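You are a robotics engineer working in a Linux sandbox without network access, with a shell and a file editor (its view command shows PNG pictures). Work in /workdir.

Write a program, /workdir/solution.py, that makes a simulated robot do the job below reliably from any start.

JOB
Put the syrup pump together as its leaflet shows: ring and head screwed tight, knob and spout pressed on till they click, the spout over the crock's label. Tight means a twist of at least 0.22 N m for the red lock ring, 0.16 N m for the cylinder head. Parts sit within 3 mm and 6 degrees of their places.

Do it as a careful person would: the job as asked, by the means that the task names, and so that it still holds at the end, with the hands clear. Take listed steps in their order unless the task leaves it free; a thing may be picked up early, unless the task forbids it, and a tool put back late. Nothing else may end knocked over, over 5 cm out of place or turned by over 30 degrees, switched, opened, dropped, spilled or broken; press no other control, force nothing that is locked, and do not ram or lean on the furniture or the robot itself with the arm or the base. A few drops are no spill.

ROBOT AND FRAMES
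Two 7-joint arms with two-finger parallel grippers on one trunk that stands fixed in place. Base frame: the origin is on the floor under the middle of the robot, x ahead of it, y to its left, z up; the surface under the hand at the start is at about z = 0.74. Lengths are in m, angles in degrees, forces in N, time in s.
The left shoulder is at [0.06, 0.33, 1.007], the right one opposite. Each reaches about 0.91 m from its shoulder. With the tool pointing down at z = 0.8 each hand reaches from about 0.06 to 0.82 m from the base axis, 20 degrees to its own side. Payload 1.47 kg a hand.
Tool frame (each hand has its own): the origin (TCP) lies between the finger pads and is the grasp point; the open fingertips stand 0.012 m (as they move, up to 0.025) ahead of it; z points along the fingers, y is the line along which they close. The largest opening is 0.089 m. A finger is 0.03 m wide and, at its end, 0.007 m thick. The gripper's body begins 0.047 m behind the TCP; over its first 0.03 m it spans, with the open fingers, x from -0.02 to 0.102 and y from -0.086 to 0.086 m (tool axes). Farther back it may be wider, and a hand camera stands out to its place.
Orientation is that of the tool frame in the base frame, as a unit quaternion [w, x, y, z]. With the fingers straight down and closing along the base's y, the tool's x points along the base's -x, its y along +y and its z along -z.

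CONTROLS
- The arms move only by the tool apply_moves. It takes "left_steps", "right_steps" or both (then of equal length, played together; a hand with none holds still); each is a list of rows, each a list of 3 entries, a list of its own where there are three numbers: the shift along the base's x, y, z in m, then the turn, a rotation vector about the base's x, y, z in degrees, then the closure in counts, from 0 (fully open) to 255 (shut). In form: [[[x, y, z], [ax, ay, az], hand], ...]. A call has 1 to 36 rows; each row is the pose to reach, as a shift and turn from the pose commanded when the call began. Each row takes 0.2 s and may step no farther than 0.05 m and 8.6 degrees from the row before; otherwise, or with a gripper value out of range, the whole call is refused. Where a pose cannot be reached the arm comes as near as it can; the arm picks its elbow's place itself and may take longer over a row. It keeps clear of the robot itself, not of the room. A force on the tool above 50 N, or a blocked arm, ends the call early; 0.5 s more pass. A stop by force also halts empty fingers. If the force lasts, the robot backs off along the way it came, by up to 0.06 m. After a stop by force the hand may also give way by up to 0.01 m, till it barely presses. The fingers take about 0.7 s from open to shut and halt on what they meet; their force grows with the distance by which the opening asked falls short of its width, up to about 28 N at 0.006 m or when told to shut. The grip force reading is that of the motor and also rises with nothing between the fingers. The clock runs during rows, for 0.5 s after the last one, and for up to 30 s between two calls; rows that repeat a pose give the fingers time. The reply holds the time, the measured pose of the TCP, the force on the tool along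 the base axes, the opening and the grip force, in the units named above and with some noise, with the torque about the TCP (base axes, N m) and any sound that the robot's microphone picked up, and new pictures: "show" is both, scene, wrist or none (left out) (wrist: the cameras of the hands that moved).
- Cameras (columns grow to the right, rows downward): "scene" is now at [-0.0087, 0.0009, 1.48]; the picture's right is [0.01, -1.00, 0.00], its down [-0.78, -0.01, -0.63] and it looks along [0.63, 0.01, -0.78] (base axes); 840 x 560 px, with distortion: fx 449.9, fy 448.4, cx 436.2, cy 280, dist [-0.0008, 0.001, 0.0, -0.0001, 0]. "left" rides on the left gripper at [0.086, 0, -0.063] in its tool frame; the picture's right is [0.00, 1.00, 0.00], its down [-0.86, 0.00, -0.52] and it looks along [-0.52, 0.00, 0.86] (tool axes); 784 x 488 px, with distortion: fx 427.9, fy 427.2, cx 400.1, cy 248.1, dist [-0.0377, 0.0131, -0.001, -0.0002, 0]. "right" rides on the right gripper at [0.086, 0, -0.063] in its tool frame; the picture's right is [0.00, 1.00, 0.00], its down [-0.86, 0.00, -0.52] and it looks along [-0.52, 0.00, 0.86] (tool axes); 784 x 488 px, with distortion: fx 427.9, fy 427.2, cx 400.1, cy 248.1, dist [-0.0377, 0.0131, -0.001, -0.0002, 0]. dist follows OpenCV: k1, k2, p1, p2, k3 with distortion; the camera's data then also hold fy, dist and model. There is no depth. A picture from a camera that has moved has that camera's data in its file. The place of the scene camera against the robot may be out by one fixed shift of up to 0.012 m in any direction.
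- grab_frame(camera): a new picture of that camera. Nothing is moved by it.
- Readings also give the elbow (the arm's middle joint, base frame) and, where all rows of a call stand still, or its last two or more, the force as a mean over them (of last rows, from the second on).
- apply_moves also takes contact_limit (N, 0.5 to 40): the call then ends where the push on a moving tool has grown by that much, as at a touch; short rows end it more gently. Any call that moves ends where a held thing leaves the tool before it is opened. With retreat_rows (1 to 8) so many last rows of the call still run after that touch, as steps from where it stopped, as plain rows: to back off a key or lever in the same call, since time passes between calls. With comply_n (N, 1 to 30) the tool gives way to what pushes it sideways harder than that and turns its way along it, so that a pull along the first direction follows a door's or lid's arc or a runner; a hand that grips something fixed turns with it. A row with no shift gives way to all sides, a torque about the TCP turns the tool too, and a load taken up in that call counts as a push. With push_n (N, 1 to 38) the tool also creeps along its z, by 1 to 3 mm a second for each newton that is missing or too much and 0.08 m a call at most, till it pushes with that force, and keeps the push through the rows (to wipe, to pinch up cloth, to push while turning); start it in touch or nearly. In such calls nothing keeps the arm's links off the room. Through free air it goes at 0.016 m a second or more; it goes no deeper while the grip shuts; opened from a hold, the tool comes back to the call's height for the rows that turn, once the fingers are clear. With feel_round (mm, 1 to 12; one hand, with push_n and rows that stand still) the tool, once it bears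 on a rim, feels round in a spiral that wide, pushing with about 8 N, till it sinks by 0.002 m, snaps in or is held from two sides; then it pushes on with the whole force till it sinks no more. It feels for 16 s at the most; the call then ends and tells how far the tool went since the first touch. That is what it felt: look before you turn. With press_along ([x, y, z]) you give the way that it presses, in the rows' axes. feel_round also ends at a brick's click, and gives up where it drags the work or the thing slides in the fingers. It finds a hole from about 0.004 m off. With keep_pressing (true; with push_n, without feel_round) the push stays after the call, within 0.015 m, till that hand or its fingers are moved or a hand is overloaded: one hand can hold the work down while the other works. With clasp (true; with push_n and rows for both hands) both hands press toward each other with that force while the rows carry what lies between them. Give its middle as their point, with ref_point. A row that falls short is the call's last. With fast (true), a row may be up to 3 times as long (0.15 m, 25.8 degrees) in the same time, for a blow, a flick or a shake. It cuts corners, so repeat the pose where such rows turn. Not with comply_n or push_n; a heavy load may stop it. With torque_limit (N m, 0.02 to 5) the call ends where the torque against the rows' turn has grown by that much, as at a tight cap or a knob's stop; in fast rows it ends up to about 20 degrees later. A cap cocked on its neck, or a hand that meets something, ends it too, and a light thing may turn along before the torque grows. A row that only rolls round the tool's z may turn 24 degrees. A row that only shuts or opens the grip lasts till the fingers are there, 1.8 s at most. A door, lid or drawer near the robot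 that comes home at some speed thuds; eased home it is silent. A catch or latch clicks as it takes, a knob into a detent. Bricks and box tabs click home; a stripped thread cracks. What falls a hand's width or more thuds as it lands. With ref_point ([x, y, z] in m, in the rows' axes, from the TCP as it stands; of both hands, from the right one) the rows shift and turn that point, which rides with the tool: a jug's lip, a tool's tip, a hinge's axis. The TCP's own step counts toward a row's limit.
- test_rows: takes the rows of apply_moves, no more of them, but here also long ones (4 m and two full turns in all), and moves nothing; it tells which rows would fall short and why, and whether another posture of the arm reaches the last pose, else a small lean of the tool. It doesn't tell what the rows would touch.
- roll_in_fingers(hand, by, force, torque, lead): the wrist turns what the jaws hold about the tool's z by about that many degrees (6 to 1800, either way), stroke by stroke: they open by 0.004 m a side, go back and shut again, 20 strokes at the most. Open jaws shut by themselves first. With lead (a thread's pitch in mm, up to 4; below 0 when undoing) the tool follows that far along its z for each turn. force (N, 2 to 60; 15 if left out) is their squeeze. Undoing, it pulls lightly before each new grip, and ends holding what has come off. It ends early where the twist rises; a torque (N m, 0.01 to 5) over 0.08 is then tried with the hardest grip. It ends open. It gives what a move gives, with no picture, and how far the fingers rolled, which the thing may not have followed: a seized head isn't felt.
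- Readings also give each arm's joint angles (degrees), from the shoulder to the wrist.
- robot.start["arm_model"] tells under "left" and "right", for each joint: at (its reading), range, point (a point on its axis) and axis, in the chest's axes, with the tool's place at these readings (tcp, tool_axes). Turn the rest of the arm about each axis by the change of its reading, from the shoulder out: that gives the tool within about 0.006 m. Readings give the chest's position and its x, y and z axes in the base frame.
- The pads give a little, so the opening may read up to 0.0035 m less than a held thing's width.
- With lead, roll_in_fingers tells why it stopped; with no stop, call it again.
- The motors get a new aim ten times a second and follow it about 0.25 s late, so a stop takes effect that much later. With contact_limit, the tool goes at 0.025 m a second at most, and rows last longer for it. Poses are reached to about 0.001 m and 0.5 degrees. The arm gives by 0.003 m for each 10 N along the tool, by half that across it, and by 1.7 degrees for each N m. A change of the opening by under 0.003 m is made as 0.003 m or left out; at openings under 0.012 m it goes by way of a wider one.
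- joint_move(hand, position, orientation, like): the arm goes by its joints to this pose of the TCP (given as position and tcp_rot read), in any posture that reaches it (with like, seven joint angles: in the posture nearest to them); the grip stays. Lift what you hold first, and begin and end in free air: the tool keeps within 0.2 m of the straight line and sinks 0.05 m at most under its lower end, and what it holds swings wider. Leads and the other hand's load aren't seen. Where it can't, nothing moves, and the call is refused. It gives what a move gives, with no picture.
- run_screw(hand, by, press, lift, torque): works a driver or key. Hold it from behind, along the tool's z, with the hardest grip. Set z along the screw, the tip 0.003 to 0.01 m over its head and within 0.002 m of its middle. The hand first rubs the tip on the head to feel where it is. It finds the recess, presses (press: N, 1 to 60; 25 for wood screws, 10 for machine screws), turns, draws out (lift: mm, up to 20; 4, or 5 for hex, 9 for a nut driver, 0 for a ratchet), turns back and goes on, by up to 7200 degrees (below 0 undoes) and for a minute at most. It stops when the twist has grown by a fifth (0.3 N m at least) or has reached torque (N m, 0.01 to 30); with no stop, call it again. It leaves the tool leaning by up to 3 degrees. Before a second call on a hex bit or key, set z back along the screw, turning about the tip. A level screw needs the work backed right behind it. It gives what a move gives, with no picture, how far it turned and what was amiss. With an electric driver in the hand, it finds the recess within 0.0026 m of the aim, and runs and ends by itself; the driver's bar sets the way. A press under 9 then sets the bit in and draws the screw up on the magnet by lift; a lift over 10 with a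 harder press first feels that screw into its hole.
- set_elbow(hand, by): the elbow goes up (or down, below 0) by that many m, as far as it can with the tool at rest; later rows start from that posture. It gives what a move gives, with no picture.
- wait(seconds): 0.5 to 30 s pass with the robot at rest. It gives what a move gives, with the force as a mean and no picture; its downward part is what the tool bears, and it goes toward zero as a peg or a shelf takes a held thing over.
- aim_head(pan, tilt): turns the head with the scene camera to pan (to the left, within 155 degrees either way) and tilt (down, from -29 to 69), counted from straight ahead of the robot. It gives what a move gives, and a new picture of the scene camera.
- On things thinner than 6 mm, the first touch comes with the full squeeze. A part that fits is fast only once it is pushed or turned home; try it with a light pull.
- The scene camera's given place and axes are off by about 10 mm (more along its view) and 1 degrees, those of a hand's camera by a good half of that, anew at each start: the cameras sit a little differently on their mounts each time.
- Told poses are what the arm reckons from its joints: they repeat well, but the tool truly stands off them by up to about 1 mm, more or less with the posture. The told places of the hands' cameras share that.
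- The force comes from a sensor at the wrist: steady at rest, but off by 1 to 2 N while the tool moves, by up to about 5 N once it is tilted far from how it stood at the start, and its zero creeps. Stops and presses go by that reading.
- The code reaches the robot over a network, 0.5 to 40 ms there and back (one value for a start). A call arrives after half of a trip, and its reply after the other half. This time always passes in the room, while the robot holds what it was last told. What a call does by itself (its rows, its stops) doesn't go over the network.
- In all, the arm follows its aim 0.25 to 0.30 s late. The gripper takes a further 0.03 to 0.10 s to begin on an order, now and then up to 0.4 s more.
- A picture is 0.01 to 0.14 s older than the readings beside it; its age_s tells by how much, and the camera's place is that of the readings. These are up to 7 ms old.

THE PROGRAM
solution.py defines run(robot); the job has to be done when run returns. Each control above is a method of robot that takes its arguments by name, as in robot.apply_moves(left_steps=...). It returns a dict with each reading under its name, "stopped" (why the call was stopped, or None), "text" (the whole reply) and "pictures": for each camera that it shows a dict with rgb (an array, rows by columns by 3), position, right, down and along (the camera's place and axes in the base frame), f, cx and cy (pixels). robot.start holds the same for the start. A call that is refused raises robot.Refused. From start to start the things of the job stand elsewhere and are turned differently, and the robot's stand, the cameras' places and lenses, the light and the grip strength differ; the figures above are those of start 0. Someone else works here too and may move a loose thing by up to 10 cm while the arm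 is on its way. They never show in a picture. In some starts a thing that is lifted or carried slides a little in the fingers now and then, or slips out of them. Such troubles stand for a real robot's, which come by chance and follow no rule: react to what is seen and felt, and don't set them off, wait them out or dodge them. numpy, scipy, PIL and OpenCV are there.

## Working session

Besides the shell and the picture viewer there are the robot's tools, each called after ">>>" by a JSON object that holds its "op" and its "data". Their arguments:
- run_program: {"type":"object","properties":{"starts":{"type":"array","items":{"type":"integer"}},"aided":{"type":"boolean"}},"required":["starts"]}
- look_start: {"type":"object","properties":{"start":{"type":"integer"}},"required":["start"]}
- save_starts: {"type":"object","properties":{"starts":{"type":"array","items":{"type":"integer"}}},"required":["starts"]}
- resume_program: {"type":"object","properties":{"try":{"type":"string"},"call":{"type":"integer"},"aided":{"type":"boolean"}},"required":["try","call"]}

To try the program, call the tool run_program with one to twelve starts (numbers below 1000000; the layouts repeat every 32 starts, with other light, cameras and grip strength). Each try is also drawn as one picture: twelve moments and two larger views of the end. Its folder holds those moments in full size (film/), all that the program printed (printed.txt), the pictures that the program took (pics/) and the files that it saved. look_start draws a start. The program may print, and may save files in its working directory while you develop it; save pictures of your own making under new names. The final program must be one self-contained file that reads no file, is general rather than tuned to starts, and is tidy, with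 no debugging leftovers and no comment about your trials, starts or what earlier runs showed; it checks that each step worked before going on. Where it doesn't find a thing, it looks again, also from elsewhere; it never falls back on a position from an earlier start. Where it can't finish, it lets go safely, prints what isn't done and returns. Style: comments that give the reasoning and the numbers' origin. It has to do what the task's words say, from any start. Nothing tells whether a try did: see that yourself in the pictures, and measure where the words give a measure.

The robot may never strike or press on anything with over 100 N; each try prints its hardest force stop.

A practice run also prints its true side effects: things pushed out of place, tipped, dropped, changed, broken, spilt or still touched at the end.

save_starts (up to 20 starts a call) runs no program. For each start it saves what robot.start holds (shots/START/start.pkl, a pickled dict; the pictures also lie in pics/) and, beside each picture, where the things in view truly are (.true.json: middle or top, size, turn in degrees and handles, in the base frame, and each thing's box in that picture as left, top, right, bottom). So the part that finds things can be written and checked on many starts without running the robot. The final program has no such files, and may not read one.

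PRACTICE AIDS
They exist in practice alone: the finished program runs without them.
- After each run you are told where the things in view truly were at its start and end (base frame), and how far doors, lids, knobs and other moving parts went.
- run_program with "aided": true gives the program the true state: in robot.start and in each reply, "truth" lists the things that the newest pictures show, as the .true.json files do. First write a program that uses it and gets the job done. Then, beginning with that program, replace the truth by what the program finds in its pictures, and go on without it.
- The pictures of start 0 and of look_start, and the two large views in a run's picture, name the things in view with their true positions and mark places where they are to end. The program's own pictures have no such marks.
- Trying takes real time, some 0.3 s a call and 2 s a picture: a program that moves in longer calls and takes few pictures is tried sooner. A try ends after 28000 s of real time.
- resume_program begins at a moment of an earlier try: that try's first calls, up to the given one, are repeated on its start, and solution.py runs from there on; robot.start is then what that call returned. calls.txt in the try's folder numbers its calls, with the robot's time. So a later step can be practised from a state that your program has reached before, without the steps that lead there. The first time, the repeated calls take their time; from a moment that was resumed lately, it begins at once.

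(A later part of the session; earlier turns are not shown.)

```bash
cd /workdir && cat src/55_arm.py; cat src/25_parts.py; cat src/28_hand.py
```

```text
class Refusal(Trouble):
    """The robot refused a call, and nothing has moved."""


class Link:
    """The robot, with its latest readings, and whether the part at work has clicked home."""

    def __init__(self, robot):
        self.robot, self.readings, self.clicked = robot, dict(robot.start), False

    def call(self, control, **arguments):
        try:
            reply = getattr(self.robot, control)(**arguments)
        except self.robot.Refused as refusal:
            raise Refusal(f'{control} was refused: {refusal}') from refusal
        self.readings.update(reply)
        self.clicked |= any(sound in str(reply.get('heard')) for sound in ('snap', 'click'))
        return reply


class Arm:
    """One arm with its hand and camera, and the part that it holds."""

    def __init__(self, link, side, bench):
        self.link, self.side, self.bench = link, side, bench
        start = link.readings
        chest = pose(np.transpose(start['chest axes']), start['chest position'])
        self.chain = Chain(start['arm_model'][side], chest)
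        self.sign = np.sign(self.chain.shoulder[1])
        self.parking = pose(turn(Z, -60 * self.sign) @ DOWN, [0.3, 0.5 * self.sign, 1.08])
        self.told = inverse(self.tool) @ told_camera(start['pictures'][side])
        self.camera, self.grey = CAMERA, np.ones(3)  # as they are found to be
        self.opening = WIDEST  # as asked for
        self.held, self.hold = None, None  # a part, and its pose in the tool's frame
        self.missed = []  # tool poses that it didn't get to

    def read(self, name):
        return np.array(self.link.readings[f'{self.side}_{name}'])

    @property
    def tool(self):
        rotation = Rotation.from_quat(self.read('tcp_rot'), scalar_first=True)
        return pose(rotation.as_matrix(), self.read('position'))

    @property
    def bulk(self):
        """Points on the hand and on what it holds, in the tool's frame."""
        points = hand_points(round(self.read('width') / MM))
        if self.held:
            skin = self.held.shape.skin
            points = np.vstack([points, carry(self.hold, skin[::len(skin) // 800 + 1])])
        return points

    def effort(self, frames, relief):
        """A cost for each tool pose: low in an easy posture, infinite where there is none."""
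        slack, clearance = self.chain.slack(frames), self.chain.clearance(frames)
        within, costs = (slack > 4 * MM) & (clearance > 0.025), np.full(len(frames), np.inf)
        if not within.any():
            return costs
        joints, reached = self.chain.solve(frames[within])
        elbow, wrist = np.moveaxis(self.chain.forward(joints)[1][:, [3, 5]], 1, 0)
        # The forearm is about 0.1 m thick. The robot's own choice of posture may put it 0.04 m
        # to a side.
        bone = np.linspace(wrist, elbow, 12, axis=1)[:, :, None] - 0.05 * Z
        surely, maybe = (relief.crowding((bone + half * Ball.CIRCLE[::4]).reshape(len(bone), -1, 3))
                         for half in (0.05, 0.09))
        shortfalls = [(0.05 - slack[within]) / 0.022, (0.07 - clearance[within]) / 0.02,
                      (20 - self.chain.room(joints)) / 10,
                      abs(joints[:, 4]) / 120, (abs(joints[:, 6]) - 115) / 30,
                      (0.3 - norm(wrist[:, :2])) / 0.04,  # near the trunk, or the parked hand
                      (0.28 - norm(wrist[:, :2] - self.parking[:2, 3] * [1, -1])) / 0.05]
        costs[within] = (np.sum(np.maximum(shortfalls, 0) ** 2, 0) + np.where(reached, 0, np.inf)
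                         + np.maximum(surely, np.minimum(maybe, 5)))
        return costs + sum(8 * near(frames, goal, 0.04, 20) for goal in self.missed)

    def strain(self, frames):
        """The cost of tool poses for the arm and for the hand as it is now."""
        relief, flat = self.bench.relief(self.held), frames.reshape(-1, 4, 4)
        costs = self.effort(flat, relief) + relief.crowding(carry(raised(flat, -10), self.bulk))
        return costs.reshape(frames.shape[:-2])

    def act(self, control, **arguments):
        """Runs a control that moves. Gives whether a limit that was asked for ended it."""
        stopped = self.link.call(control, **arguments)['stopped'] or ''
        if self.held and ('left the tool' in stopped or self.read('width') < 3 * MM):
            part, self.held = self.held, None
            part.pose, part.hint, part.fallen = None, self.tool[:2, 3], True
            raise Trouble('it slipped out of the fingers')
        if stopped and not any(why in stopped for why in ('asked', 'on nothing', 'left the tool')):
            raise Trouble(stopped)
        return 'asked' in stopped

    def follow(self, frames, **options):
        """Moves through tool poses, a row for each. Gives whether a limit ended that.

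        Rows count from the measured pose, so that errors don't add up, and there are few enough
        in a call that it turns by less than half a turn.
        """
        closure = int(np.clip(255 * (1 - self.opening / WIDEST), 0, 255))
        for some in np.array_split(frames, (len(frames) + 19) // 20):
            shifts, turns = (some - self.tool)[:, :3, 3], swing(self.tool, some)
            rows = [[*row, closure] for row in zip(shifts.tolist(), turns.tolist())]
            if self.act('apply_moves', **{f'{self.side}_steps': rows}, **options):
                return True
        return False

    def move(self, goal, step=25, **options):
        """Moves straight to a tool pose, by so many mm a row."""
        return self.follow(line(self.tool, goal, step * MM), **options)

    def grip(self, opening):
        self.opening = opening
        self.follow(self.tool[None])

    def seize(self, width):
        """Shuts the fingers on something that is so many mm wide."""
        self.grip(0)
        if abs(self.read('width') / MM - width) > 3.5:
            raise Trouble("the fingers didn't close on it as they should")

    def touches(self, goal, limit=3, step=3):
        """Moves slowly toward a tool pose, and gives whether something stopped it. The force
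        reading wavers on the move, so a stop only counts when a second try gets no farther.
        """
        reached = None
        while self.move(goal, step, contact_limit=limit):
            if reached is not None and near(self.tool, reached, 1.5 * MM, 1):
                return True
            reached, step = self.tool, min(step, 1.5)
        return False

    def settle(self, goal, point):
        """Comes down to a tool pose so that a point of the tool's frame is just in its place.

        The arm ignores aims that change by under a millimetre, so the corrections ride on small
        steps down. Each takes out only a share of the error, as some of that is chance.
        """
        self.move(raised(goal, 4), 10)
        for height in (2, 0):
            error = carry(raised(goal, height), point) - carry(self.tool, point)
            self.move(shifted(self.tool, error * [0.6, 0.6, 1]))

    def push(self, force, free):
        """Presses down with a force, counted from the reading in free air, which stays until the
        hand eases off. The arm gives aslant, so the aim yields to the side force that has built up.
        """
        aside = (self.read('contact_force') - free) * [0.3, 0.3, 0] * MM
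        self.follow(np.array([shifted(self.tool, aside)] * 8), press_along=[0, 0, -1],
                    push_n=float(np.clip(force + free[2], 1, 38)))

    def ease(self, free):
        """Lifts the aim until the force reads as in free air. The arm gives 0.8 mm a newton."""
        for _ in range(5):
            load = (self.read('contact_force') - free)[2]
            if load < 2:
                break
            self.move(raised(self.tool, 0.7 * load), 8)

    def circle(self, axis, degrees, step=8, sink=0, **options):
        """Turns the hand about an upright axis while it sinks by some mm. Gives whether a limit
        ended that.
        """
        shares = np.linspace(0, 1, int(abs(degrees) / step) + 2)[1:]
        way = turned(self.tool, turn(Z, degrees * shares), axis)
        return self.follow(raised(way, -sink * shares), **options)

    def twist(self, axis):
        """The torque on the hand about an upright axis."""
        lever = self.tool[:3, 3] - axis
        return (self.read('torque') + np.cross(lever, self.read('contact_force')))[2]

    def drawn_in(self, frames, slack):
        """Tool poses, brought so much nearer to the shoulder that the arm keeps some slack, but
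        kept clear of its housing.
        """
        for _ in range(3):
            inward = unit((self.chain.shoulder - carry(frames, -0.25 * Z)) * [1, 1, 0])
            short = np.maximum(slack - self.chain.slack(frames), 0)[..., None]
            cramped = np.maximum(0.02 - self.chain.clearance(frames), 0)[..., None]
            frames = shifted(frames, short * inward + cramped * X)
        return frames

    def rise(self, frame, height):
        """The way straight up from a tool pose, drawn in where the arm's reach gets short."""
        lift = max(height - frame[2, 3], 0) / MM
        way = raised(frame, np.linspace(0, lift, int(np.ceil(lift / 20)) + 1))
        return self.drawn_in(way, min(self.chain.slack(frame), 0.02))

    def swing_over(self, frame, joints, splits=3):
        """Goes to a tool pose by the joints. The robot refuses a way that bulges much; such a
        way is made in two halves, or straight if it is short.
        """
        orientation = Rotation.from_matrix(frame[:3, :3]).as_quat(scalar_first=True)
        try:
            self.act('joint_move', hand=self.side, position=frame[:3, 3].tolist(),
                     orientation=orientation.tolist(), like=joints.tolist())
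        except Refusal:
            half = (self.read('joint angles') + joints) / 2
            if abs(joints - half).max() < 15 or not splits:
                self.move(frame)
            else:
                self.swing_over(self.chain.forward(half[None])[0][0], half, splits - 1)
                self.swing_over(frame, joints, splits - 1)

    def go(self, goal):
        """Travels to a tool pose in free air, as low as is clear of what stands in the way.

        A short way is made by rows. A long one is made by the joints, which also unwinds the
        wrist and brings the arm back into its easy posture. There the robot picks the way itself
        and may sink by 50 mm on it, so that is done high over all of the pump's parts.
        """
        relief, bulk = self.bench.relief(self.held), self.bulk
        for height in (TABLE, *np.arange(0.86, 1.19, 0.04)):
            up, down = self.rise(self.tool, height), self.rise(goal, height)[::-1]
            first = self.chain.solve(up[-1:], self.read('joint angles'))[0][0]
            last = self.chain.solve(down[:1])[0][0]
            short = np.all(abs(last - first) < [25, 25, 25, 35, 50, 35, 125])
            across = np.vstack([up[-1:], line(up[-1], down[0], 10 * MM)])
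            if short:
                crowding = relief.crowding(carry(across, bulk))
                if crowding.max() < 0.5 + crowding[[0, -1]].max():
                    break
            else:
                arc = self.chain.forward(np.linspace(first, last, 40))[0]
                points = carry(raised(np.vstack([across[::2], arc]), -50), bulk)
                high = points[..., 2].min() > relief.heights.max()
                if high and not relief.crowding(points).any():
                    break
        if len(up) > 1:
            self.follow(up[1:])
        if short:
            self.move(down[0])
        else:
            self.swing_over(down[0], last)
        if len(down) > 1 and near(self.tool, down[0], 0.02, 5):
            self.follow(down[1:])
        if not near(self.tool, goal, 8 * MM, 4):
            self.missed.append(goal)
            raise Trouble("the arm didn't get there")

    def release(self):
        """Opens the fingers a little if they are (nearly) shut, and draws them clear."""
        self.held = None
        if self.opening < 0.016:
            self.grip(self.read('width') + GAPE * MM)
        x, y, z = -35 * MM * self.tool[:3, 2]
        self.move(shifted(self.tool, [x, y, max(z, 0)]), 10)
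        self.follow(self.rise(self.tool, self.tool[2, 3] + 30 * MM))

    def park(self):
        if not near(self.tool, self.parking, 0.02, 10):
            self.go(self.parking)

    def shoot(self):
        """A picture and the opening in it. A picture is a little old, so the arm rests first."""
        self.act('wait', seconds=0.5)
        picture = self.link.call('grab_frame', camera=self.side)['pictures'][self.side]
        return picture, float(self.read('width'))

    def view(self, picture, opening):
        tool = told_camera(picture) @ inverse(self.told)
        return View(picture, tool @ self.camera, tool, opening, self.grey)

    def look(self):
        return self.view(*self.shoot())

    def past_load(self, views):
        """The views with the held part blanked out."""
        if not self.held:
            return views
        return [masked([view], [(self.held.shape, view.tool @ self.hold)], 8)[0] for view in views]

    def clear_view(self):
        """Gets empty fingers out of the camera's way."""
        if not self.held and self.opening < WIDEST:
            self.grip(WIDEST)

    def look_from(self, eye, target):
        """A view of a target from a place, or from as near to it as the camera can be brought."""
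        self.clear_view()
        higher, nearer = np.mgrid[0:0.11:0.05, -0.06:0.25:0.06].reshape(2, -1, 1)
        inward = unit((self.chain.shoulder - eye) * [1, 1, 0])
        eyes = eye + higher * unit(eye - target) + nearer * inward
        cameras = np.array([pose(turn_onto(Z, target - place), place) for place in eyes])
        frames = cameras[:, None] @ pose(turn(Z, np.arange(0, 360, 30))) @ inverse(CAMERA)
        costs = (self.strain(frames) + 15 * higher + 80 * abs(nearer)
                 + ((180 - lean(frames)) / 40) ** 2
                 + norm(swing(self.tool, frames.reshape(-1, 4, 4))).reshape(len(eyes), -1) / 150)
        self.go(cheapest(frames, costs))
        return self.look()

    def look_closely(self, frame, point):
        """Two views of a point from behind the tool pose that is going to work there.

        The arm's errors change with its posture, so the views differ from that pose by little
        more than a roll of the wrist. A hand that lies low is raised; one with a wide load stands
        aside, so that the camera sees past it.
        """
        self.clear_view()
        load = carry(self.hold, self.held.shape.skin)[:, 0].max() if self.held else 0
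        upright = turn_vector(turn_onto(frame[:3, 2], -Z))
        rolls = pose(turn(Z, np.arange(-80, 81, 20)))
        options = list(product((0, 0.4, 0.8), (0.08, 0.11, 0.15, 0.2)))
        wanted = np.array([turned(frame, turn(upright, share), point) @ rolls
                           @ pose(place=[np.clip(0.02 - load, -0.04, 0), 0, -back])
                           for share, back in options])
        frames = self.drawn_in(wanted, 0.02)
        strain = self.strain(frames) + (norm((frames - wanted)[..., :3, 3]) / 0.03) ** 2
        sweeps = sliding_window_view(strain, 5, axis=1).max(-1)
        costs = sweeps + (np.array(options) @ [3, 15])[:, None] + [0.6, 0.2, 0, 0.2, 0.6]
        views = []
        ends = cheapest(np.stack([frames[:, :5], frames[:, 4:]], 2), costs)
        for end in sorted(ends, key=lambda end: norm(swing(self.tool, end))):
            self.go(end)
            views.append(self.look())
        return views


# ---------------------------------------------------------------------------------------------
# The pump's parts, in mm, as measured in close pictures. Each frame lies in the middle of the
# part's foot, with z up and x toward the label when the pump stands assembled.
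# ---------------------------------------------------------------------------------------------

def slab(bottom, top, half, at=(0, 0), corner=2):
    return Turned([(0, bottom), (corner, bottom), (corner, top), (0, top)], at,
                  np.subtract(half, corner))


def post(radius, height, at=(0, 0), bore=0, bottom=0):
    return Turned([(bore, bottom), (radius, bottom), (radius, height), (bore, height)], at)


def bent(corners, radius):
    """An evenly divided path along straight runs, rounded at their corners."""
    corners = np.array(corners, float)
    path = [corners[0]]
    for before, corner, after in zip(corners, corners[1:], corners[2:]):
        into, out = unit(corner - before), unit(after - corner)
        bend, axis = angle_between(into, out), unit(np.cross(into, out))
        start = corner - into * radius * np.tan(np.radians(bend / 2))
        centre = start + radius * np.cross(axis, into)
        path += list(centre + turn(axis, np.linspace(0, bend, 12)) @ (start - centre))
    path = np.array(path + [corners[-1]])
    run = np.r_[0, np.cumsum(norm(np.diff(path, axis=0)))]
    return np.stack([np.interp(np.linspace(0, run[-1], 80), run, c) for c in path.T], 1)


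def coil(radius, height, turns, wire):
    """A spring's wire: so many open turns, and three quarters of a flat one at each end."""
    run = np.linspace(-0.75, turns + 0.75, 24 * turns)
    rise = wire + (height - 2 * wire) * np.clip(run / turns, 0, 1)
    return Tube(turn(Z, 360 * run) @ X * radius + np.outer(rise, Z), wire)


CROCK = Shape(Turned([(0, 0), (9, 0), (11, 1), (12, 3), (12, 97.5), (11.7, 98.7), (10.7, 99.7),
                      (9.5, 100), (8.3, 99.7), (7.3, 98.7), (7, 97.5), (7, 7), (6.2, 5.5),
                      (5.4, 4.6), (4, 4), (0, 4)], half=(73, 38)))
CROCK_FLOOR = 6
CYLINDER_X, RISER_X = -40, 50
MOUTH, ROD_TOP = 128.6, 189  # heights over the body's foot: of both tubes, of the seated plunger
BODY = Shape(Turned([(15.3, 10), (19, 10), (19, 92), (25, 92), (25, 94), (19, 94), (19, 126.4),
                     (17.5, 128.6), (15.3, 128.6)], (CYLINDER_X, 0)),
             Turned([(7.9, 10), (11, 10), (11, 127.6), (10, 128.9), (7.9, 128.9)], (RISER_X, 0)),
             slab(2, 10, (78, 12.7)), *[slab(0, 5, (7.5, 43), (x, 0)) for x in (-60.3, 60.3)])
FIN_X = 12
FIN = Shape(slab(2, 16, (3.5, 22), (FIN_X, 0), corner=1))
COVER = Shape(Pierced((87, 52), 2, [(CYLINDER_X, 20), (RISER_X, 12)]), *FIN.solids)
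RING = Shape(post(27.6, 12, bore=19.45))
COLLAR = Shape(post(13, 12, bore=6.6))
HEAD = Shape(Turned([(20, 0), (24.7, 0), (24.7, 15), (23, 17), (6.5, 17), (6.5, 14), (20, 14)]))
KNOB = Shape(Turned([(6.2, 0), (11, 0), (20, 12), (20, 22), (16, 27), (0, 27), (0, 12), (6.2, 12)]))
PLUNGER = Shape(Turned([(0, 0), (13.7, 0), (14.7, 2), (14.7, 15), (5.9, 15), (5.9, 92.4),
                        (4.6, 95), (0, 95)]))
# Its rod mirrors what is near, so the plunger is told by the blue seal round its piston.
SEAL = (15.2 * Ball.CIRCLE + 7.5 * Z) * MM
SPOUT = Shape(Turned([(12.4, 0), (14.8, 0), (14.8, 21.2), (8, 27.4), (0, 27.4), (0, 18),
                      (11.3, 18), (11.3, 2)]),
              Tube(bent([(0, 0, 27.4), (0, 0, 48.5), (67.4, 0, 48.5), (73.7, 0, 30)], 11), 5.8))
# The spring is told from other things by its wire, but measured better as a plain sleeve.
WIRE = Shape(coil(12.6, 68, 10, 1.1))
SPRING = Shape(post(13.6, 68.4, bore=11.8, bottom=1.6))
LARGE_BALL, SMALL_BALL = Shape(Ball(9.5)), Shape(Ball(6.35))
# The drying board with its two pegs and its ring socket: not a part, but in the fingers' way.
BOARD_TOP = 8
BOARD = Shape(slab(0, BOARD_TOP, (135, 100)), post(10, 22, (15, -65), bottom=BOARD_TOP),
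              post(10, 28, (92, 54), bottom=BOARD_TOP), post(20, 16, (92, -45), 16, BOARD_TOP))


# ---------------------------------------------------------------------------------------------
# The hand, in its tool frame (figures from the robot's description, the rest measured on it)
# ---------------------------------------------------------------------------------------------

WIDEST = 0.0889
GAPE = 10  # mm that the fingers stand wider than a part that they take or leave
CAMERA = pose(turn(Y, -31) @ turn(Z, 90), [0.086, 0, -0.063])  # its nominal place


def fingertip(opening):
    """How far the fingertips stand ahead of the TCP: they swing on 55 mm links."""
    return np.sqrt(0.055 ** 2 - (opening / 2 - 0.009) ** 2) - 0.030


def finger_boxes(opening):
    """Both fingers as boxes (low, high): the thin end, the shank, the knuckle and the link."""
    one = np.array([[[-16, 0, -19], [16, 7, 0]], [[-16, 0, -37], [16, 14, -19]],
                    [[-14, 2, -65], [14, 28, -37]], [[-8, 10, -95], [8, 51, -65]]])
    one = one * MM + [0, opening / 2, fingertip(opening)]
    return np.vstack([one, np.sort(one * [1, -1, 1], axis=1)])


def hand_boxes(opening):
    """The fingers, the palm, the body with its motor, the camera on its arm, and the wrist."""
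    rest = [[[-25, -52, -82], [25, 52, -47]], [[-30, -50, -120], [30, 50, -82]],
            [[-38, -50, -150], [38, 50, -120]], [[-56, -20, -121], [-25, 20, -83]],
            [[66, -16, -90], [106, 16, -60]], [[30, -8, -120], [90, 8, -80]],
            [[-42, -42, -290], [42, 42, -150]]]
    return np.vstack([finger_boxes(opening), np.array(rest) * MM])


def box_corners(box):
    return np.stack(np.meshgrid(*box.T), -1).reshape(-1, 3)


@lru_cache(16)
def hand_points(*openings):
    """Points on the hand's skin at these openings (mm), closer together toward the fingertips."""
    points = []
    for low, high in np.vstack([hand_boxes(opening * MM) for opening in openings]):
        step = np.interp(-high[2], [0, 0.06, 0.15], [7, 12, 20]) * MM
        grid = np.stack(np.meshgrid(*[np.linspace(a, b, int((b - a) / step) + 2)
                                      for a, b in zip(low, high)]), -1).reshape(-1, 3)
        points.append(grid[np.any((grid == low) | (grid == high), 1)])
    return np.unique(np.vstack(points), axis=0)
```

```bash
cd /workdir && sed -n 1,215p src/40_bench.py
```

```text
# ---------------------------------------------------------------------------------------------
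# What is known of the bench and of the things on it
# ---------------------------------------------------------------------------------------------

TALLEST = TABLE + 0.28  # nothing on the bench stands higher than the leaflet
# Matches that a wrong thing gives never, hardly ever and seldom; the right one's least.
SURE, CLEAR, LIKELY, FAINT = 0.38, 0.335, 0.29, 0.2


class Trouble(Exception):
    """Something didn't work; the step may be tried again."""


def cheapest(options, costs):
    if np.isinf(costs).all():
        raise Trouble('the arm finds no room there')
    return options[np.unravel_index(np.argmin(costs), costs.shape)]


@dataclass
class Grip:
    """Where the pads take a part, in mm in its frame."""

    width: float
    height: float  # of the contact on the gripped axis
    floor: float  # the height that the fingers mustn't pass; if greater, they come from the foot
    at: tuple = (0, 0)  # where that axis stands
    spins: tuple = tuple(range(0, 360, 15))  # of the hand about it; at 90 it closes along x
    corner: bool = False  # whether one finger only has room for a corner, in a small hole
    tipped: float = 0  # degrees by which all this is turned about the part's y
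    sides: tuple = (15, 10, 20, 6, 24, 3.5)  # how far the contact may lie from the pad's side edge

    @property
    def contact(self):
        return turn(Y, self.tipped) @ [*self.at, self.height] * MM


def by_faces(thickness, radius):
    """The grip for a disc that stands on its rim, if a neighbour leaves no room for another."""
    return Grip(thickness, 0.4 * radius, 2 - radius, (thickness / 2, 0), (90, 270), tipped=-90)


@dataclass(eq=False)
class Part:
    """A thing on the bench. Its heights on the pump are in mm above the pump body's foot."""

    name: str
    shape: Shape
    colour: tuple
    grips: list = ()  # the best first
    x: float = CYLINDER_X  # where its axis stands on the pump body
    entry: float = MOUTH  # height of its foot where it first has to fit
    loose: float = 0  # ... where it rests before it is fastened, or is let go to drop in
    home: float = 0  # ... in the end
    torque: float = None  # N m that it has to be screwed tight with
    push: Grip = None  # how the fingers bear on it, if it is a push fit
    rubs: float = 0  # N that it may take to slide it in
    clicks: bool = False
    rests: tuple = (0,)  # leans in which it rests on a flat top
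    leans: tuple = ()  # further ones, against something
    halfway: tuple = ()  # further ones in which it is put down, on its way to being turned over
    round: bool = True
    two_ended: bool = False  # either end may go down
    sealed: bool = False  # whether it wears the blue seal
    sketch: Shape = None  # what is searched for, if not its shape
    pose: np.ndarray = None  # while it lies on the bench
    hint: tuple = (0.55, 0)  # where it is looked for first if it gets lost
    not_at: tuple = ()  # places where it was thought to be, and a close look didn't show it
    fallen: bool = False

    @cached_property
    def attitudes(self):
        """Rotations for each lean, in steps that move no point by more than 8 mm."""
        found = []
        for tilt in self.rests + self.leans:
            radius = self.shape.reach * (np.sin(np.radians(abs(tilt))) if self.round else 1)
            count = 2 * int(np.pi * radius / (8 * MM) + 0.5) or 1
            found.append(turn(Z, np.arange(count) * 360 / count) @ turn(X, tilt))
        return np.concatenate(found)

    @property
    def middle(self):
        return carry(self.pose, self.shape.middle)

    @property
    def drops(self):
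        """Whether its place lies deeper in a tube than the fingers can follow."""
        return self.loose - self.home > 10

    def seat(self, height):
        """Its pose in the crock's frame, at a height."""
        return pose(place=np.array([self.x, 0, CROCK_FLOOR + height]) * MM)

    def flipped(self, frame, axis):
        return turned(frame, turn(axis, 180), carry(frame, self.shape.middle))

    def with_lean(self, frame, degrees):
        """A pose tipped about the part's middle until it has a given lean."""
        axis = unit(np.cross(Z, frame[:3, 2]) + 1e-9 * X)
        return turned(frame, turn(axis, degrees - lean(frame)), carry(frame, self.shape.middle))

    def tidied(self, frame):
        """The same pose, with a round part's y axis level and a two-ended one's foot down."""
        if self.two_ended and lean(frame) > 90:
            frame = self.flipped(frame, frame[:3, 0])
        if self.round:
            up = frame[:3, 2]
            level = unit(np.cross(Z, up) + 1e-6 * Y)
            frame = pose(np.c_[np.cross(level, up), level, up], frame[:3, 3])
        return frame

    def measure(self, guess, views, reach):
        """The part's pose near a guess, and how well it matches the views in edges and colour.

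        A round part that has fallen may lie upside down, and looks much the same then.
        """
        guesses = [guess]
        if self.fallen and self.round and not self.two_ended:
            guesses.append(self.flipped(guess, guess[:3, 0]))
        return max((self.fitted(one, views, reach) for one in guesses), key=lambda one: one[1])

    def fitted(self, guess, views, reach):
        """A lean is hard to see exactly, so one in which the part rests wins if it fits as well."""
        tilt = 6 if self.fallen or len(self.rests + self.leans) > 1 else 0.02
        rise = reach / 2 if self.grips else 0.2  # what is never lifted stands on the table
        slack = tilt, tilt, 5, reach / 2, reach / 2, rise
        frame, match = fit(self.shape, guess, views, slack, reach)
        rest = min(np.abs(self.rests), key=lambda degrees: abs(degrees - lean(frame)))
        if tilt > 1 and abs(rest - lean(frame)) < 8:
            resting = self.with_lean(frame, rest)
            resting = fit(self.shape, resting, views, (0.02, 0.02, 2, 2, 2, 2), 2)
            if resting[1] > 0.88 * match:
                frame, match = resting
        if self.sketch:  # a thin wire's edges are about a fifth less clear than a solid part's
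            match = np.sqrt(match * fit(self.sketch, frame, views, [1] * 6, 1)[1]) / 0.8
        return self.tidied(frame), match * self.evidence(frame, views)

    def evidence(self, frame, views, others=()):
        """Less than 1 where the part lacks its colour, or its seal where that faces a view."""
        hits = [1]
        for view in views:
            points, coloured = carry(frame, self.shape.sparse), view.coloured(self.colour)
            if self.sealed:
                facing = Ball.CIRCLE @ unit(carry(inverse(frame), view.eye)) > 0.6
                points = carry(frame, SEAL[facing])
                coloured = cv2.dilate(view.coloured(BLUE), disc(2))
            points = points[view.sees(points, [(self.shape, frame), *others])]
            hits.extend(view.at(coloured, view.project(points)))
        return min(1, 0.2 + 1.6 * np.mean(hits))

    def shown(self, frame, views):
        """Less than 1 unless two of the views show most of the part."""
        seen = sum(view.sees(carry(frame, self.shape.sparse)) for view in views) / len(views[:2])
        return min(1, 1.3 * np.minimum(seen, 1).mean())


def cover_side(frame, views):
    """The cover's plate looks the same from both sides: only its fin tells which one is up."""
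    up, down = sorted([frame, frame @ pose(turn(X, 180), 2 * MM * Z)], key=lean)
    return up if fit(FIN, up, views, [1] * 6, 2)[1] > 0.7 * FAINT else down


def masked(views, things, margin, screens=()):
    """Copies of views in which some (shape, pose) are blanked out, and others hide what is behind
    them only.
    """
    copies = [copy(view) for view in views]
    for view in copies:
        view.open, view.screens = view.open.copy(), screens
        for shape, frame in things:
            for solid in shape.solids:
                view.blind(carry(frame, solid.hull), margin)
    return copies


class Relief:
    """The heights of everything on the bench, to keep a hand clear of it."""

    LOW, CELL, SIZE = np.array([0, -0.8]), 2 * MM, (560, 800)
    MARGINS = np.array([1, 4, 8, 16]) * MM
    COSTS = np.array([np.inf, 5, 1.5, 0.4, 0])  # by how many of the margins are kept

    def __init__(self, things, strangers=np.zeros(SIZE, np.float32), on_top=None, leeway=0):
        """Things are (shape, pose). Under the one on top, e.g. on a peg, nothing is in the way,
        and what stands beside it is taken to be farther off by a leeway.
        """
        heights = np.full(self.SIZE, TABLE, np.float32)
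        for shape, frame in things:
            points = carry(frame, shape.skin)
            np.maximum.at(heights.reshape(-1), self.cells(points), points[:, 2].astype(np.float32))
        self.heights = cv2.morphologyEx(heights, cv2.MORPH_CLOSE, np.ones((3, 3), np.uint8))
        if on_top:
            covered = Relief([on_top]).heights > TABLE + MM
            self.heights[covered] = np.minimum(self.heights[covered], TABLE + BOARD_TOP * MM)
            beside = cv2.dilate(np.uint8(covered), disc(0.03 / self.CELL)) > 0
            self.heights[beside] = cv2.erode(self.heights, disc(leeway / self.CELL))[beside]
        self.widened = [cv2.dilate(self.heights, disc(m / self.CELL + 0.5)) for m in self.MARGINS]
        self.strangers, self.wariness = strangers, 10

    def cells(self, points):
        index = ((points[..., :2] - self.LOW) / self.CELL + 0.5).astype(int)
        return np.ravel_multi_index(np.moveaxis(index, -1, 0), self.SIZE, mode='clip')

    def under(self, points):
        return self.heights.take(self.cells(points))

    def crowding(self, points):
        """A cost for each set of points: 0 in free air, more the nearer it is to something, and
        infinite at a touch. Its lowest points, the fingertips, may pass closely over a top.
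        """
        cells, z = self.cells(points), points[..., 2]
        over_lowest = (z - z.min(-1, keepdims=True)) / 2
        kept = sum(np.all(z - heights.take(cells) > np.minimum(margin, over_lowest) + MM, -1)
                   for heights, margin in zip(self.widened, self.MARGINS))
        doubtful = np.mean(z < self.strangers.take(cells), -1)
```

```bash
cd /workdir && sed -n 215,425p src/40_bench.py
```

```text
        doubtful = np.mean(z < self.strangers.take(cells), -1)
        return self.COSTS[kept] + self.wariness * np.sqrt(doubtful)

    def bears(self, points, play):
        """Whether each set of points rests on something and sinks into nothing, within a play."""
        cells, z = self.cells(points), points[..., 2]
        support = np.maximum(self.widened[2], self.strangers).take(cells)
        sunk = np.mean(z < cv2.erode(self.heights, disc(3)).take(cells) - play, -1)
        return (sunk < 0.1) & np.any(z < support + play, -1)

    def room(self, points):
        """How far bare table reaches all round these points."""
        bare = (self.heights < TABLE + MM) & (self.strangers == 0)
        return ndimage.distance_transform_edt(bare).take(self.cells(points)) * self.CELL

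    def free_spot(self, radius):
        """A place in easy reach with bare table all round it: rather aside than far ahead."""
        places = np.argwhere(np.ones(self.SIZE)) * self.CELL + self.LOW
        remote = norm((places - [0.45, 0]) * [0.1, 0.05])
        best = np.argmax(np.minimum(self.room(places), radius) - remote)
        return np.r_[places[best], TABLE]


def strange_heights(views, things):
    """How high things that aren't the pump's may stand, in Relief's cells; 0 on bare table.

    In a view, bare table is what can be reached from round the known things without crossing an
    edge. Anything may stand on a place up to the level at which a view sees bare table, or a
    known thing, right through it.
    """
    known = np.uint8(Relief(things).heights[::2, ::2] > TABLE + MM)
    points = np.argwhere(np.ones(known.shape)) * 2 * Relief.CELL + Relief.LOW
    points = np.c_[points, np.full(len(points), TABLE)]
    beside = points[(cv2.dilate(known, disc(5)) > known).ravel()]
    open_air = []
    for view, rest in zip(views, masked(views, things, 6)):
        plain = np.uint8(norm(np.hypot(*view.gradient)) < 2.5 * view.grain + 3)
        plain = cv2.erode(cv2.medianBlur(plain, 3), disc(2))
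        _, patches = cv2.connectedComponents(plain & rest.open)
        votes = np.bincount(view.at(patches, view.project(beside)), minlength=patches.max() + 1)
        bare = np.uint8((votes >= 25)[patches] & (patches > 0) | (rest.open < view.open))
        open_air.append(cv2.erode(cv2.dilate(bare, disc(7)), disc(3)) & view.open)
    heights, rising = np.zeros(len(points), np.float32), np.arange(len(points))
    for z in np.arange(4 * MM, TALLEST - TABLE, 8 * MM):
        rising = rising[~np.any([view.at(image, view.project(points[rising] + z * Z))
                                 for view, image in zip(views, open_air)], 0)]
        heights[rising] = TABLE + z + 4 * MM
    heights = heights.reshape(known.shape)
    # Up to the table's edge there is only air; that and the rim are no place to put things.
    heights[:np.argmax(np.mean(heights == 0, 1) > 0.15) + 2] = TABLE
    return np.kron(heights, np.ones((2, 2), np.float32))


class Bench:
    """The pump's parts in the order of the leaflet, and where everything was last seen."""

    def __init__(self):
        self.crock = Part('crock', CROCK, BROWN, round=False)
        self.board = Part('drying board', BOARD, GREEN, round=False)
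        # The pads lie on the spout's cap, on both legs of its bend or, only to get it out of a
        # tight spot, above and below its level run.
        by_cap = Grip(30, 11, -8, spins=(0, 90, 180, 270))
        by_tube = Grip(12, 40, 30, (8, 0), (0, 180))
        by_run = [Grip(12, 38 * way, 38 * way - 24, (-48.5 * way, 0), (75, 90, 105, 255, 270, 285),
                       tipped=90 * way) for way in (1, -1)]
        # A cover that lies upside down is taken between its small hole and its raised end. Stood
        # on its edge a little past the upright, it then drops over by itself.
        by_hole = Grip(28, -1, 8.3, (72.5, 0), (90, 270), corner=True)
        self.parts = [
            Part('pump body', BODY, GREY, [Grip(38, 114, 98, (CYLINDER_X, 0))], x=0, entry=94,
                 halfway=(101, -101), round=False),
            Part('cover', COVER, GREY, [Grip(8, 11, 4, (FIN_X, 0), (90, 270)), by_hole], x=0,
                 loose=94, home=94, halfway=(70, -70), round=False),
            Part('lock ring', RING, RED, [Grip(55, 7, 2), by_faces(12, 27)], loose=103, home=97,
                 torque=0.22, leans=(15,), two_ended=True),
            Part('small ball', SMALL_BALL, YELLOW, [Grip(13, 6.35, 1.8)], RISER_X, entry=129.5,
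                 loose=129.5, home=106.6),
            Part('large ball', LARGE_BALL, BLUE, [Grip(19, 9.5, 3)], loose=MOUTH, home=15.5),
            Part('spring', SPRING, GREY, [Grip(28, 57, 44)], loose=88, home=24, rests=(0, 90),
                 leans=(15, 30, 45, 60, 75), two_ended=True, sketch=WIRE),
            Part('plunger', PLUNGER, ANY, [Grip(12, height, 42) for height in (62, 74, 86)],
                 loose=94, home=94, push=Grip(0, 99.5, 95), rubs=13, sealed=True, rests=(0, 97),
                 leans=tuple(range(11, 90, 11))),
            Part('cylinder head', HEAD, GREY,
                 [Grip(50, 11, 6.5), Grip(50, 5, 16), by_faces(17, 25)], entry=ROD_TOP - 14,
                 loose=123, home=117, torque=0.16, leans=(15,), halfway=(90,)),
            *[Part('collar', COLLAR, ORANGE, [Grip(26, 7, 2), by_faces(12, 13)], entry=ROD_TOP,
                   loose=height, home=height, rests=(0, 90), leans=(30,), two_ended=True)
              for height in (134, 146)],
            Part('knob', KNOB, BLACK, [Grip(40, 17, -6), Grip(40, 15, 26), by_faces(27, 20)],
                 entry=ROD_TOP, loose=178.5, home=177, push=Grip(0, 31.5, 27), rubs=7, clicks=True,
                 rests=(0, 53, 90, 180)),
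            Part('spout', SPOUT, GREY, [by_cap, by_tube, *by_run], RISER_X, loose=114, home=111,
                 push=replace(by_tube, at=(11, 0), sides=(15,)), clicks=True, rests=(108, -108),
                 leans=(0,), round=False)]
        self.body, self.cover, self.plunger, self.head, self.spout = (
            self.parts[i] for i in (0, 1, 6, 7, 11))
        self.things = [self.crock, self.board] + self.parts
        self.levels = {}  # the parts that are on the pump, with the heights of their feet
        self.strangers = np.zeros(Relief.SIZE, np.float32)
        self.label = -X  # the way that the crock's label faces

    def standing(self, *without):
        """Shape and pose of everything whose place is known."""
        return [(thing.shape, thing.pose) for thing in self.things
                if thing.pose is not None and thing not in without]

    def relief(self, *without):
        return Relief(self.standing(*without), self.strangers)

    def pump(self, *without):
        """The shape of the crock with what is on it."""
        return Shape(*CROCK.solids, *[Placed(solid, part.seat(level)[:3, 3])
                                      for part, level in self.levels.items() if part not in without
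                                      for solid in part.shape.solids])

    def placed(self, part, level=None):
        """A part's pose on the pump, at a level or where it is now."""
        if part is self.crock:
            return part.pose
        return self.crock.pose @ part.seat(self.levels[part] if level is None else level)

    def round_about(self, part):
        """The relief that a hand has to keep clear of when it reaches for a part on the pump."""
        pump = [] if part is self.crock else [(self.pump(part), self.crock.pose)]
        return Relief(self.standing(self.crock) + pump, self.strangers)

    def mount(self, part, level):
        """Notes that a part is on the pump, or (without a level) that it isn't after all."""
        if level is None:
            del self.levels[part]
        else:
            part.pose, part.hint, self.levels[part] = None, self.crock.pose[:2, 3], level
        self.crock.shape, self.crock.colour = self.pump(), ANY if self.levels else BROWN

    def put(self, thing, frame):
        """Notes where a thing lies. Heights are seen less well than places, so a thing that is
        seen near the table or the board's top is taken to lie on it.
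        """
        if thing is self.crock:  # its ends differ only by the label, which stays on its side
            facing = heading(frame) + 180 * (frame[:3, 0] @ self.label < 0)
            frame = pose(turn(Z, facing), [*frame[:2, 3], TABLE])
            self.label = frame[:3, 0]
        gaps = carry(frame, thing.shape.skin)[:, 2].min() - TABLE - np.array([0, BOARD_TOP * MM])
        gap = min(gaps, key=abs)
        thing.pose = shifted(frame, -gap * Z) if gap < 4 * MM else frame
        thing.hint = thing.middle[:2]

    def find(self, thing, groups, low, high, freely=False):
        """The best (pose, match) for a thing between two corners, away from all known things.

        The two arms reckon their places a little differently, so each one's views are a group.
        """
        known, relief = self.standing(thing, self.board, self.cover), self.relief(thing)
        screens = []
        if freely:  # it may lie at or on the crock too, but isn't one of the small parts there
            known = self.standing(thing, self.board, self.cover, self.crock)
            known += [(part.shape, self.placed(part)) for part in list(self.levels)[2:]]
            screens = [(CROCK, self.crock.pose)]
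        ground = Relief([(top.shape, top.pose) for top in (self.board, self.cover)
                         if top is not thing and top.pose is not None])
        # Foreign things are rich in chance matches. A small one may be the part itself though,
        # unless it stood there before the part fell.
        clutter = cv2.morphologyEx(np.uint8(self.strangers > TABLE + MM), cv2.MORPH_OPEN,
                                   disc((10 if thing.fallen else 32) * MM / Relief.CELL))

        def odds(places):
            doubts = sum(norm(places[..., :2] - place) < 0.04 for place in thing.not_at)
            return 0.7 ** (doubts + clutter.take(ground.cells(places)) * (not thing.sealed))

        groups = [masked(group, known, 3, screens) for group in groups]
        guesses = [(*guess, views) for views in groups
                   for guess in (search_freely(thing, views, relief.bears, low, high) if freely else
                                 search(thing, views, ground.under, odds, low, high))]
        guesses = sorted(guesses, key=lambda guess: -guess[0])[:12]
        # The votes tell a place better than an attitude: more of these are tried at the best ones.
        trials = [(poses[0], views) for _, poses, views in guesses]
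        trials += [(guess, views) for _, poses, views in guesses[:2 * (len(thing.rests) > 1)]
                   for guess in poses[1:25]]
        found = [(None, 0)]
        for guess, views in trials:
            middle = carry(guess, thing.shape.middle)
            views = sorted(views, key=lambda view: norm(view.eye - middle) - view.sees(middle))[:3]
            # What isn't round looks much the same when it is turned end for end.
            for end in [guess] if thing.round else [guess, thing.flipped(guess, Z)]:
                frame, match = thing.measure(end, views, 7)
                if not thing.fallen or relief.bears(carry(frame, thing.shape.sparse), 7 * MM):
                    found.append((frame, match * odds(middle) * thing.shown(frame, views)))
            if len(found) > 4 and max(match for _, match in found) > SURE:
                break
        frame, match = max(found, key=lambda one: one[1])
        if match and thing is self.cover and thing.fallen:
            frame = cover_side(frame, views)
        return frame, match

    def find_all(self, groups):
        """Finds the large things first; the table round them tells where the others can be."""
        for things in (self.things[:4], self.things[4:]):
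            for thing in things:
                frame, match = self.find(thing, groups, (0.2, -0.5), (0.95, 0.58))
                if match > LIKELY:
                    self.put(thing, frame)
                elif match:
                    thing.hint = frame[:2, 3]
            self.strangers = strange_heights(sum(groups, []), self.standing())
```

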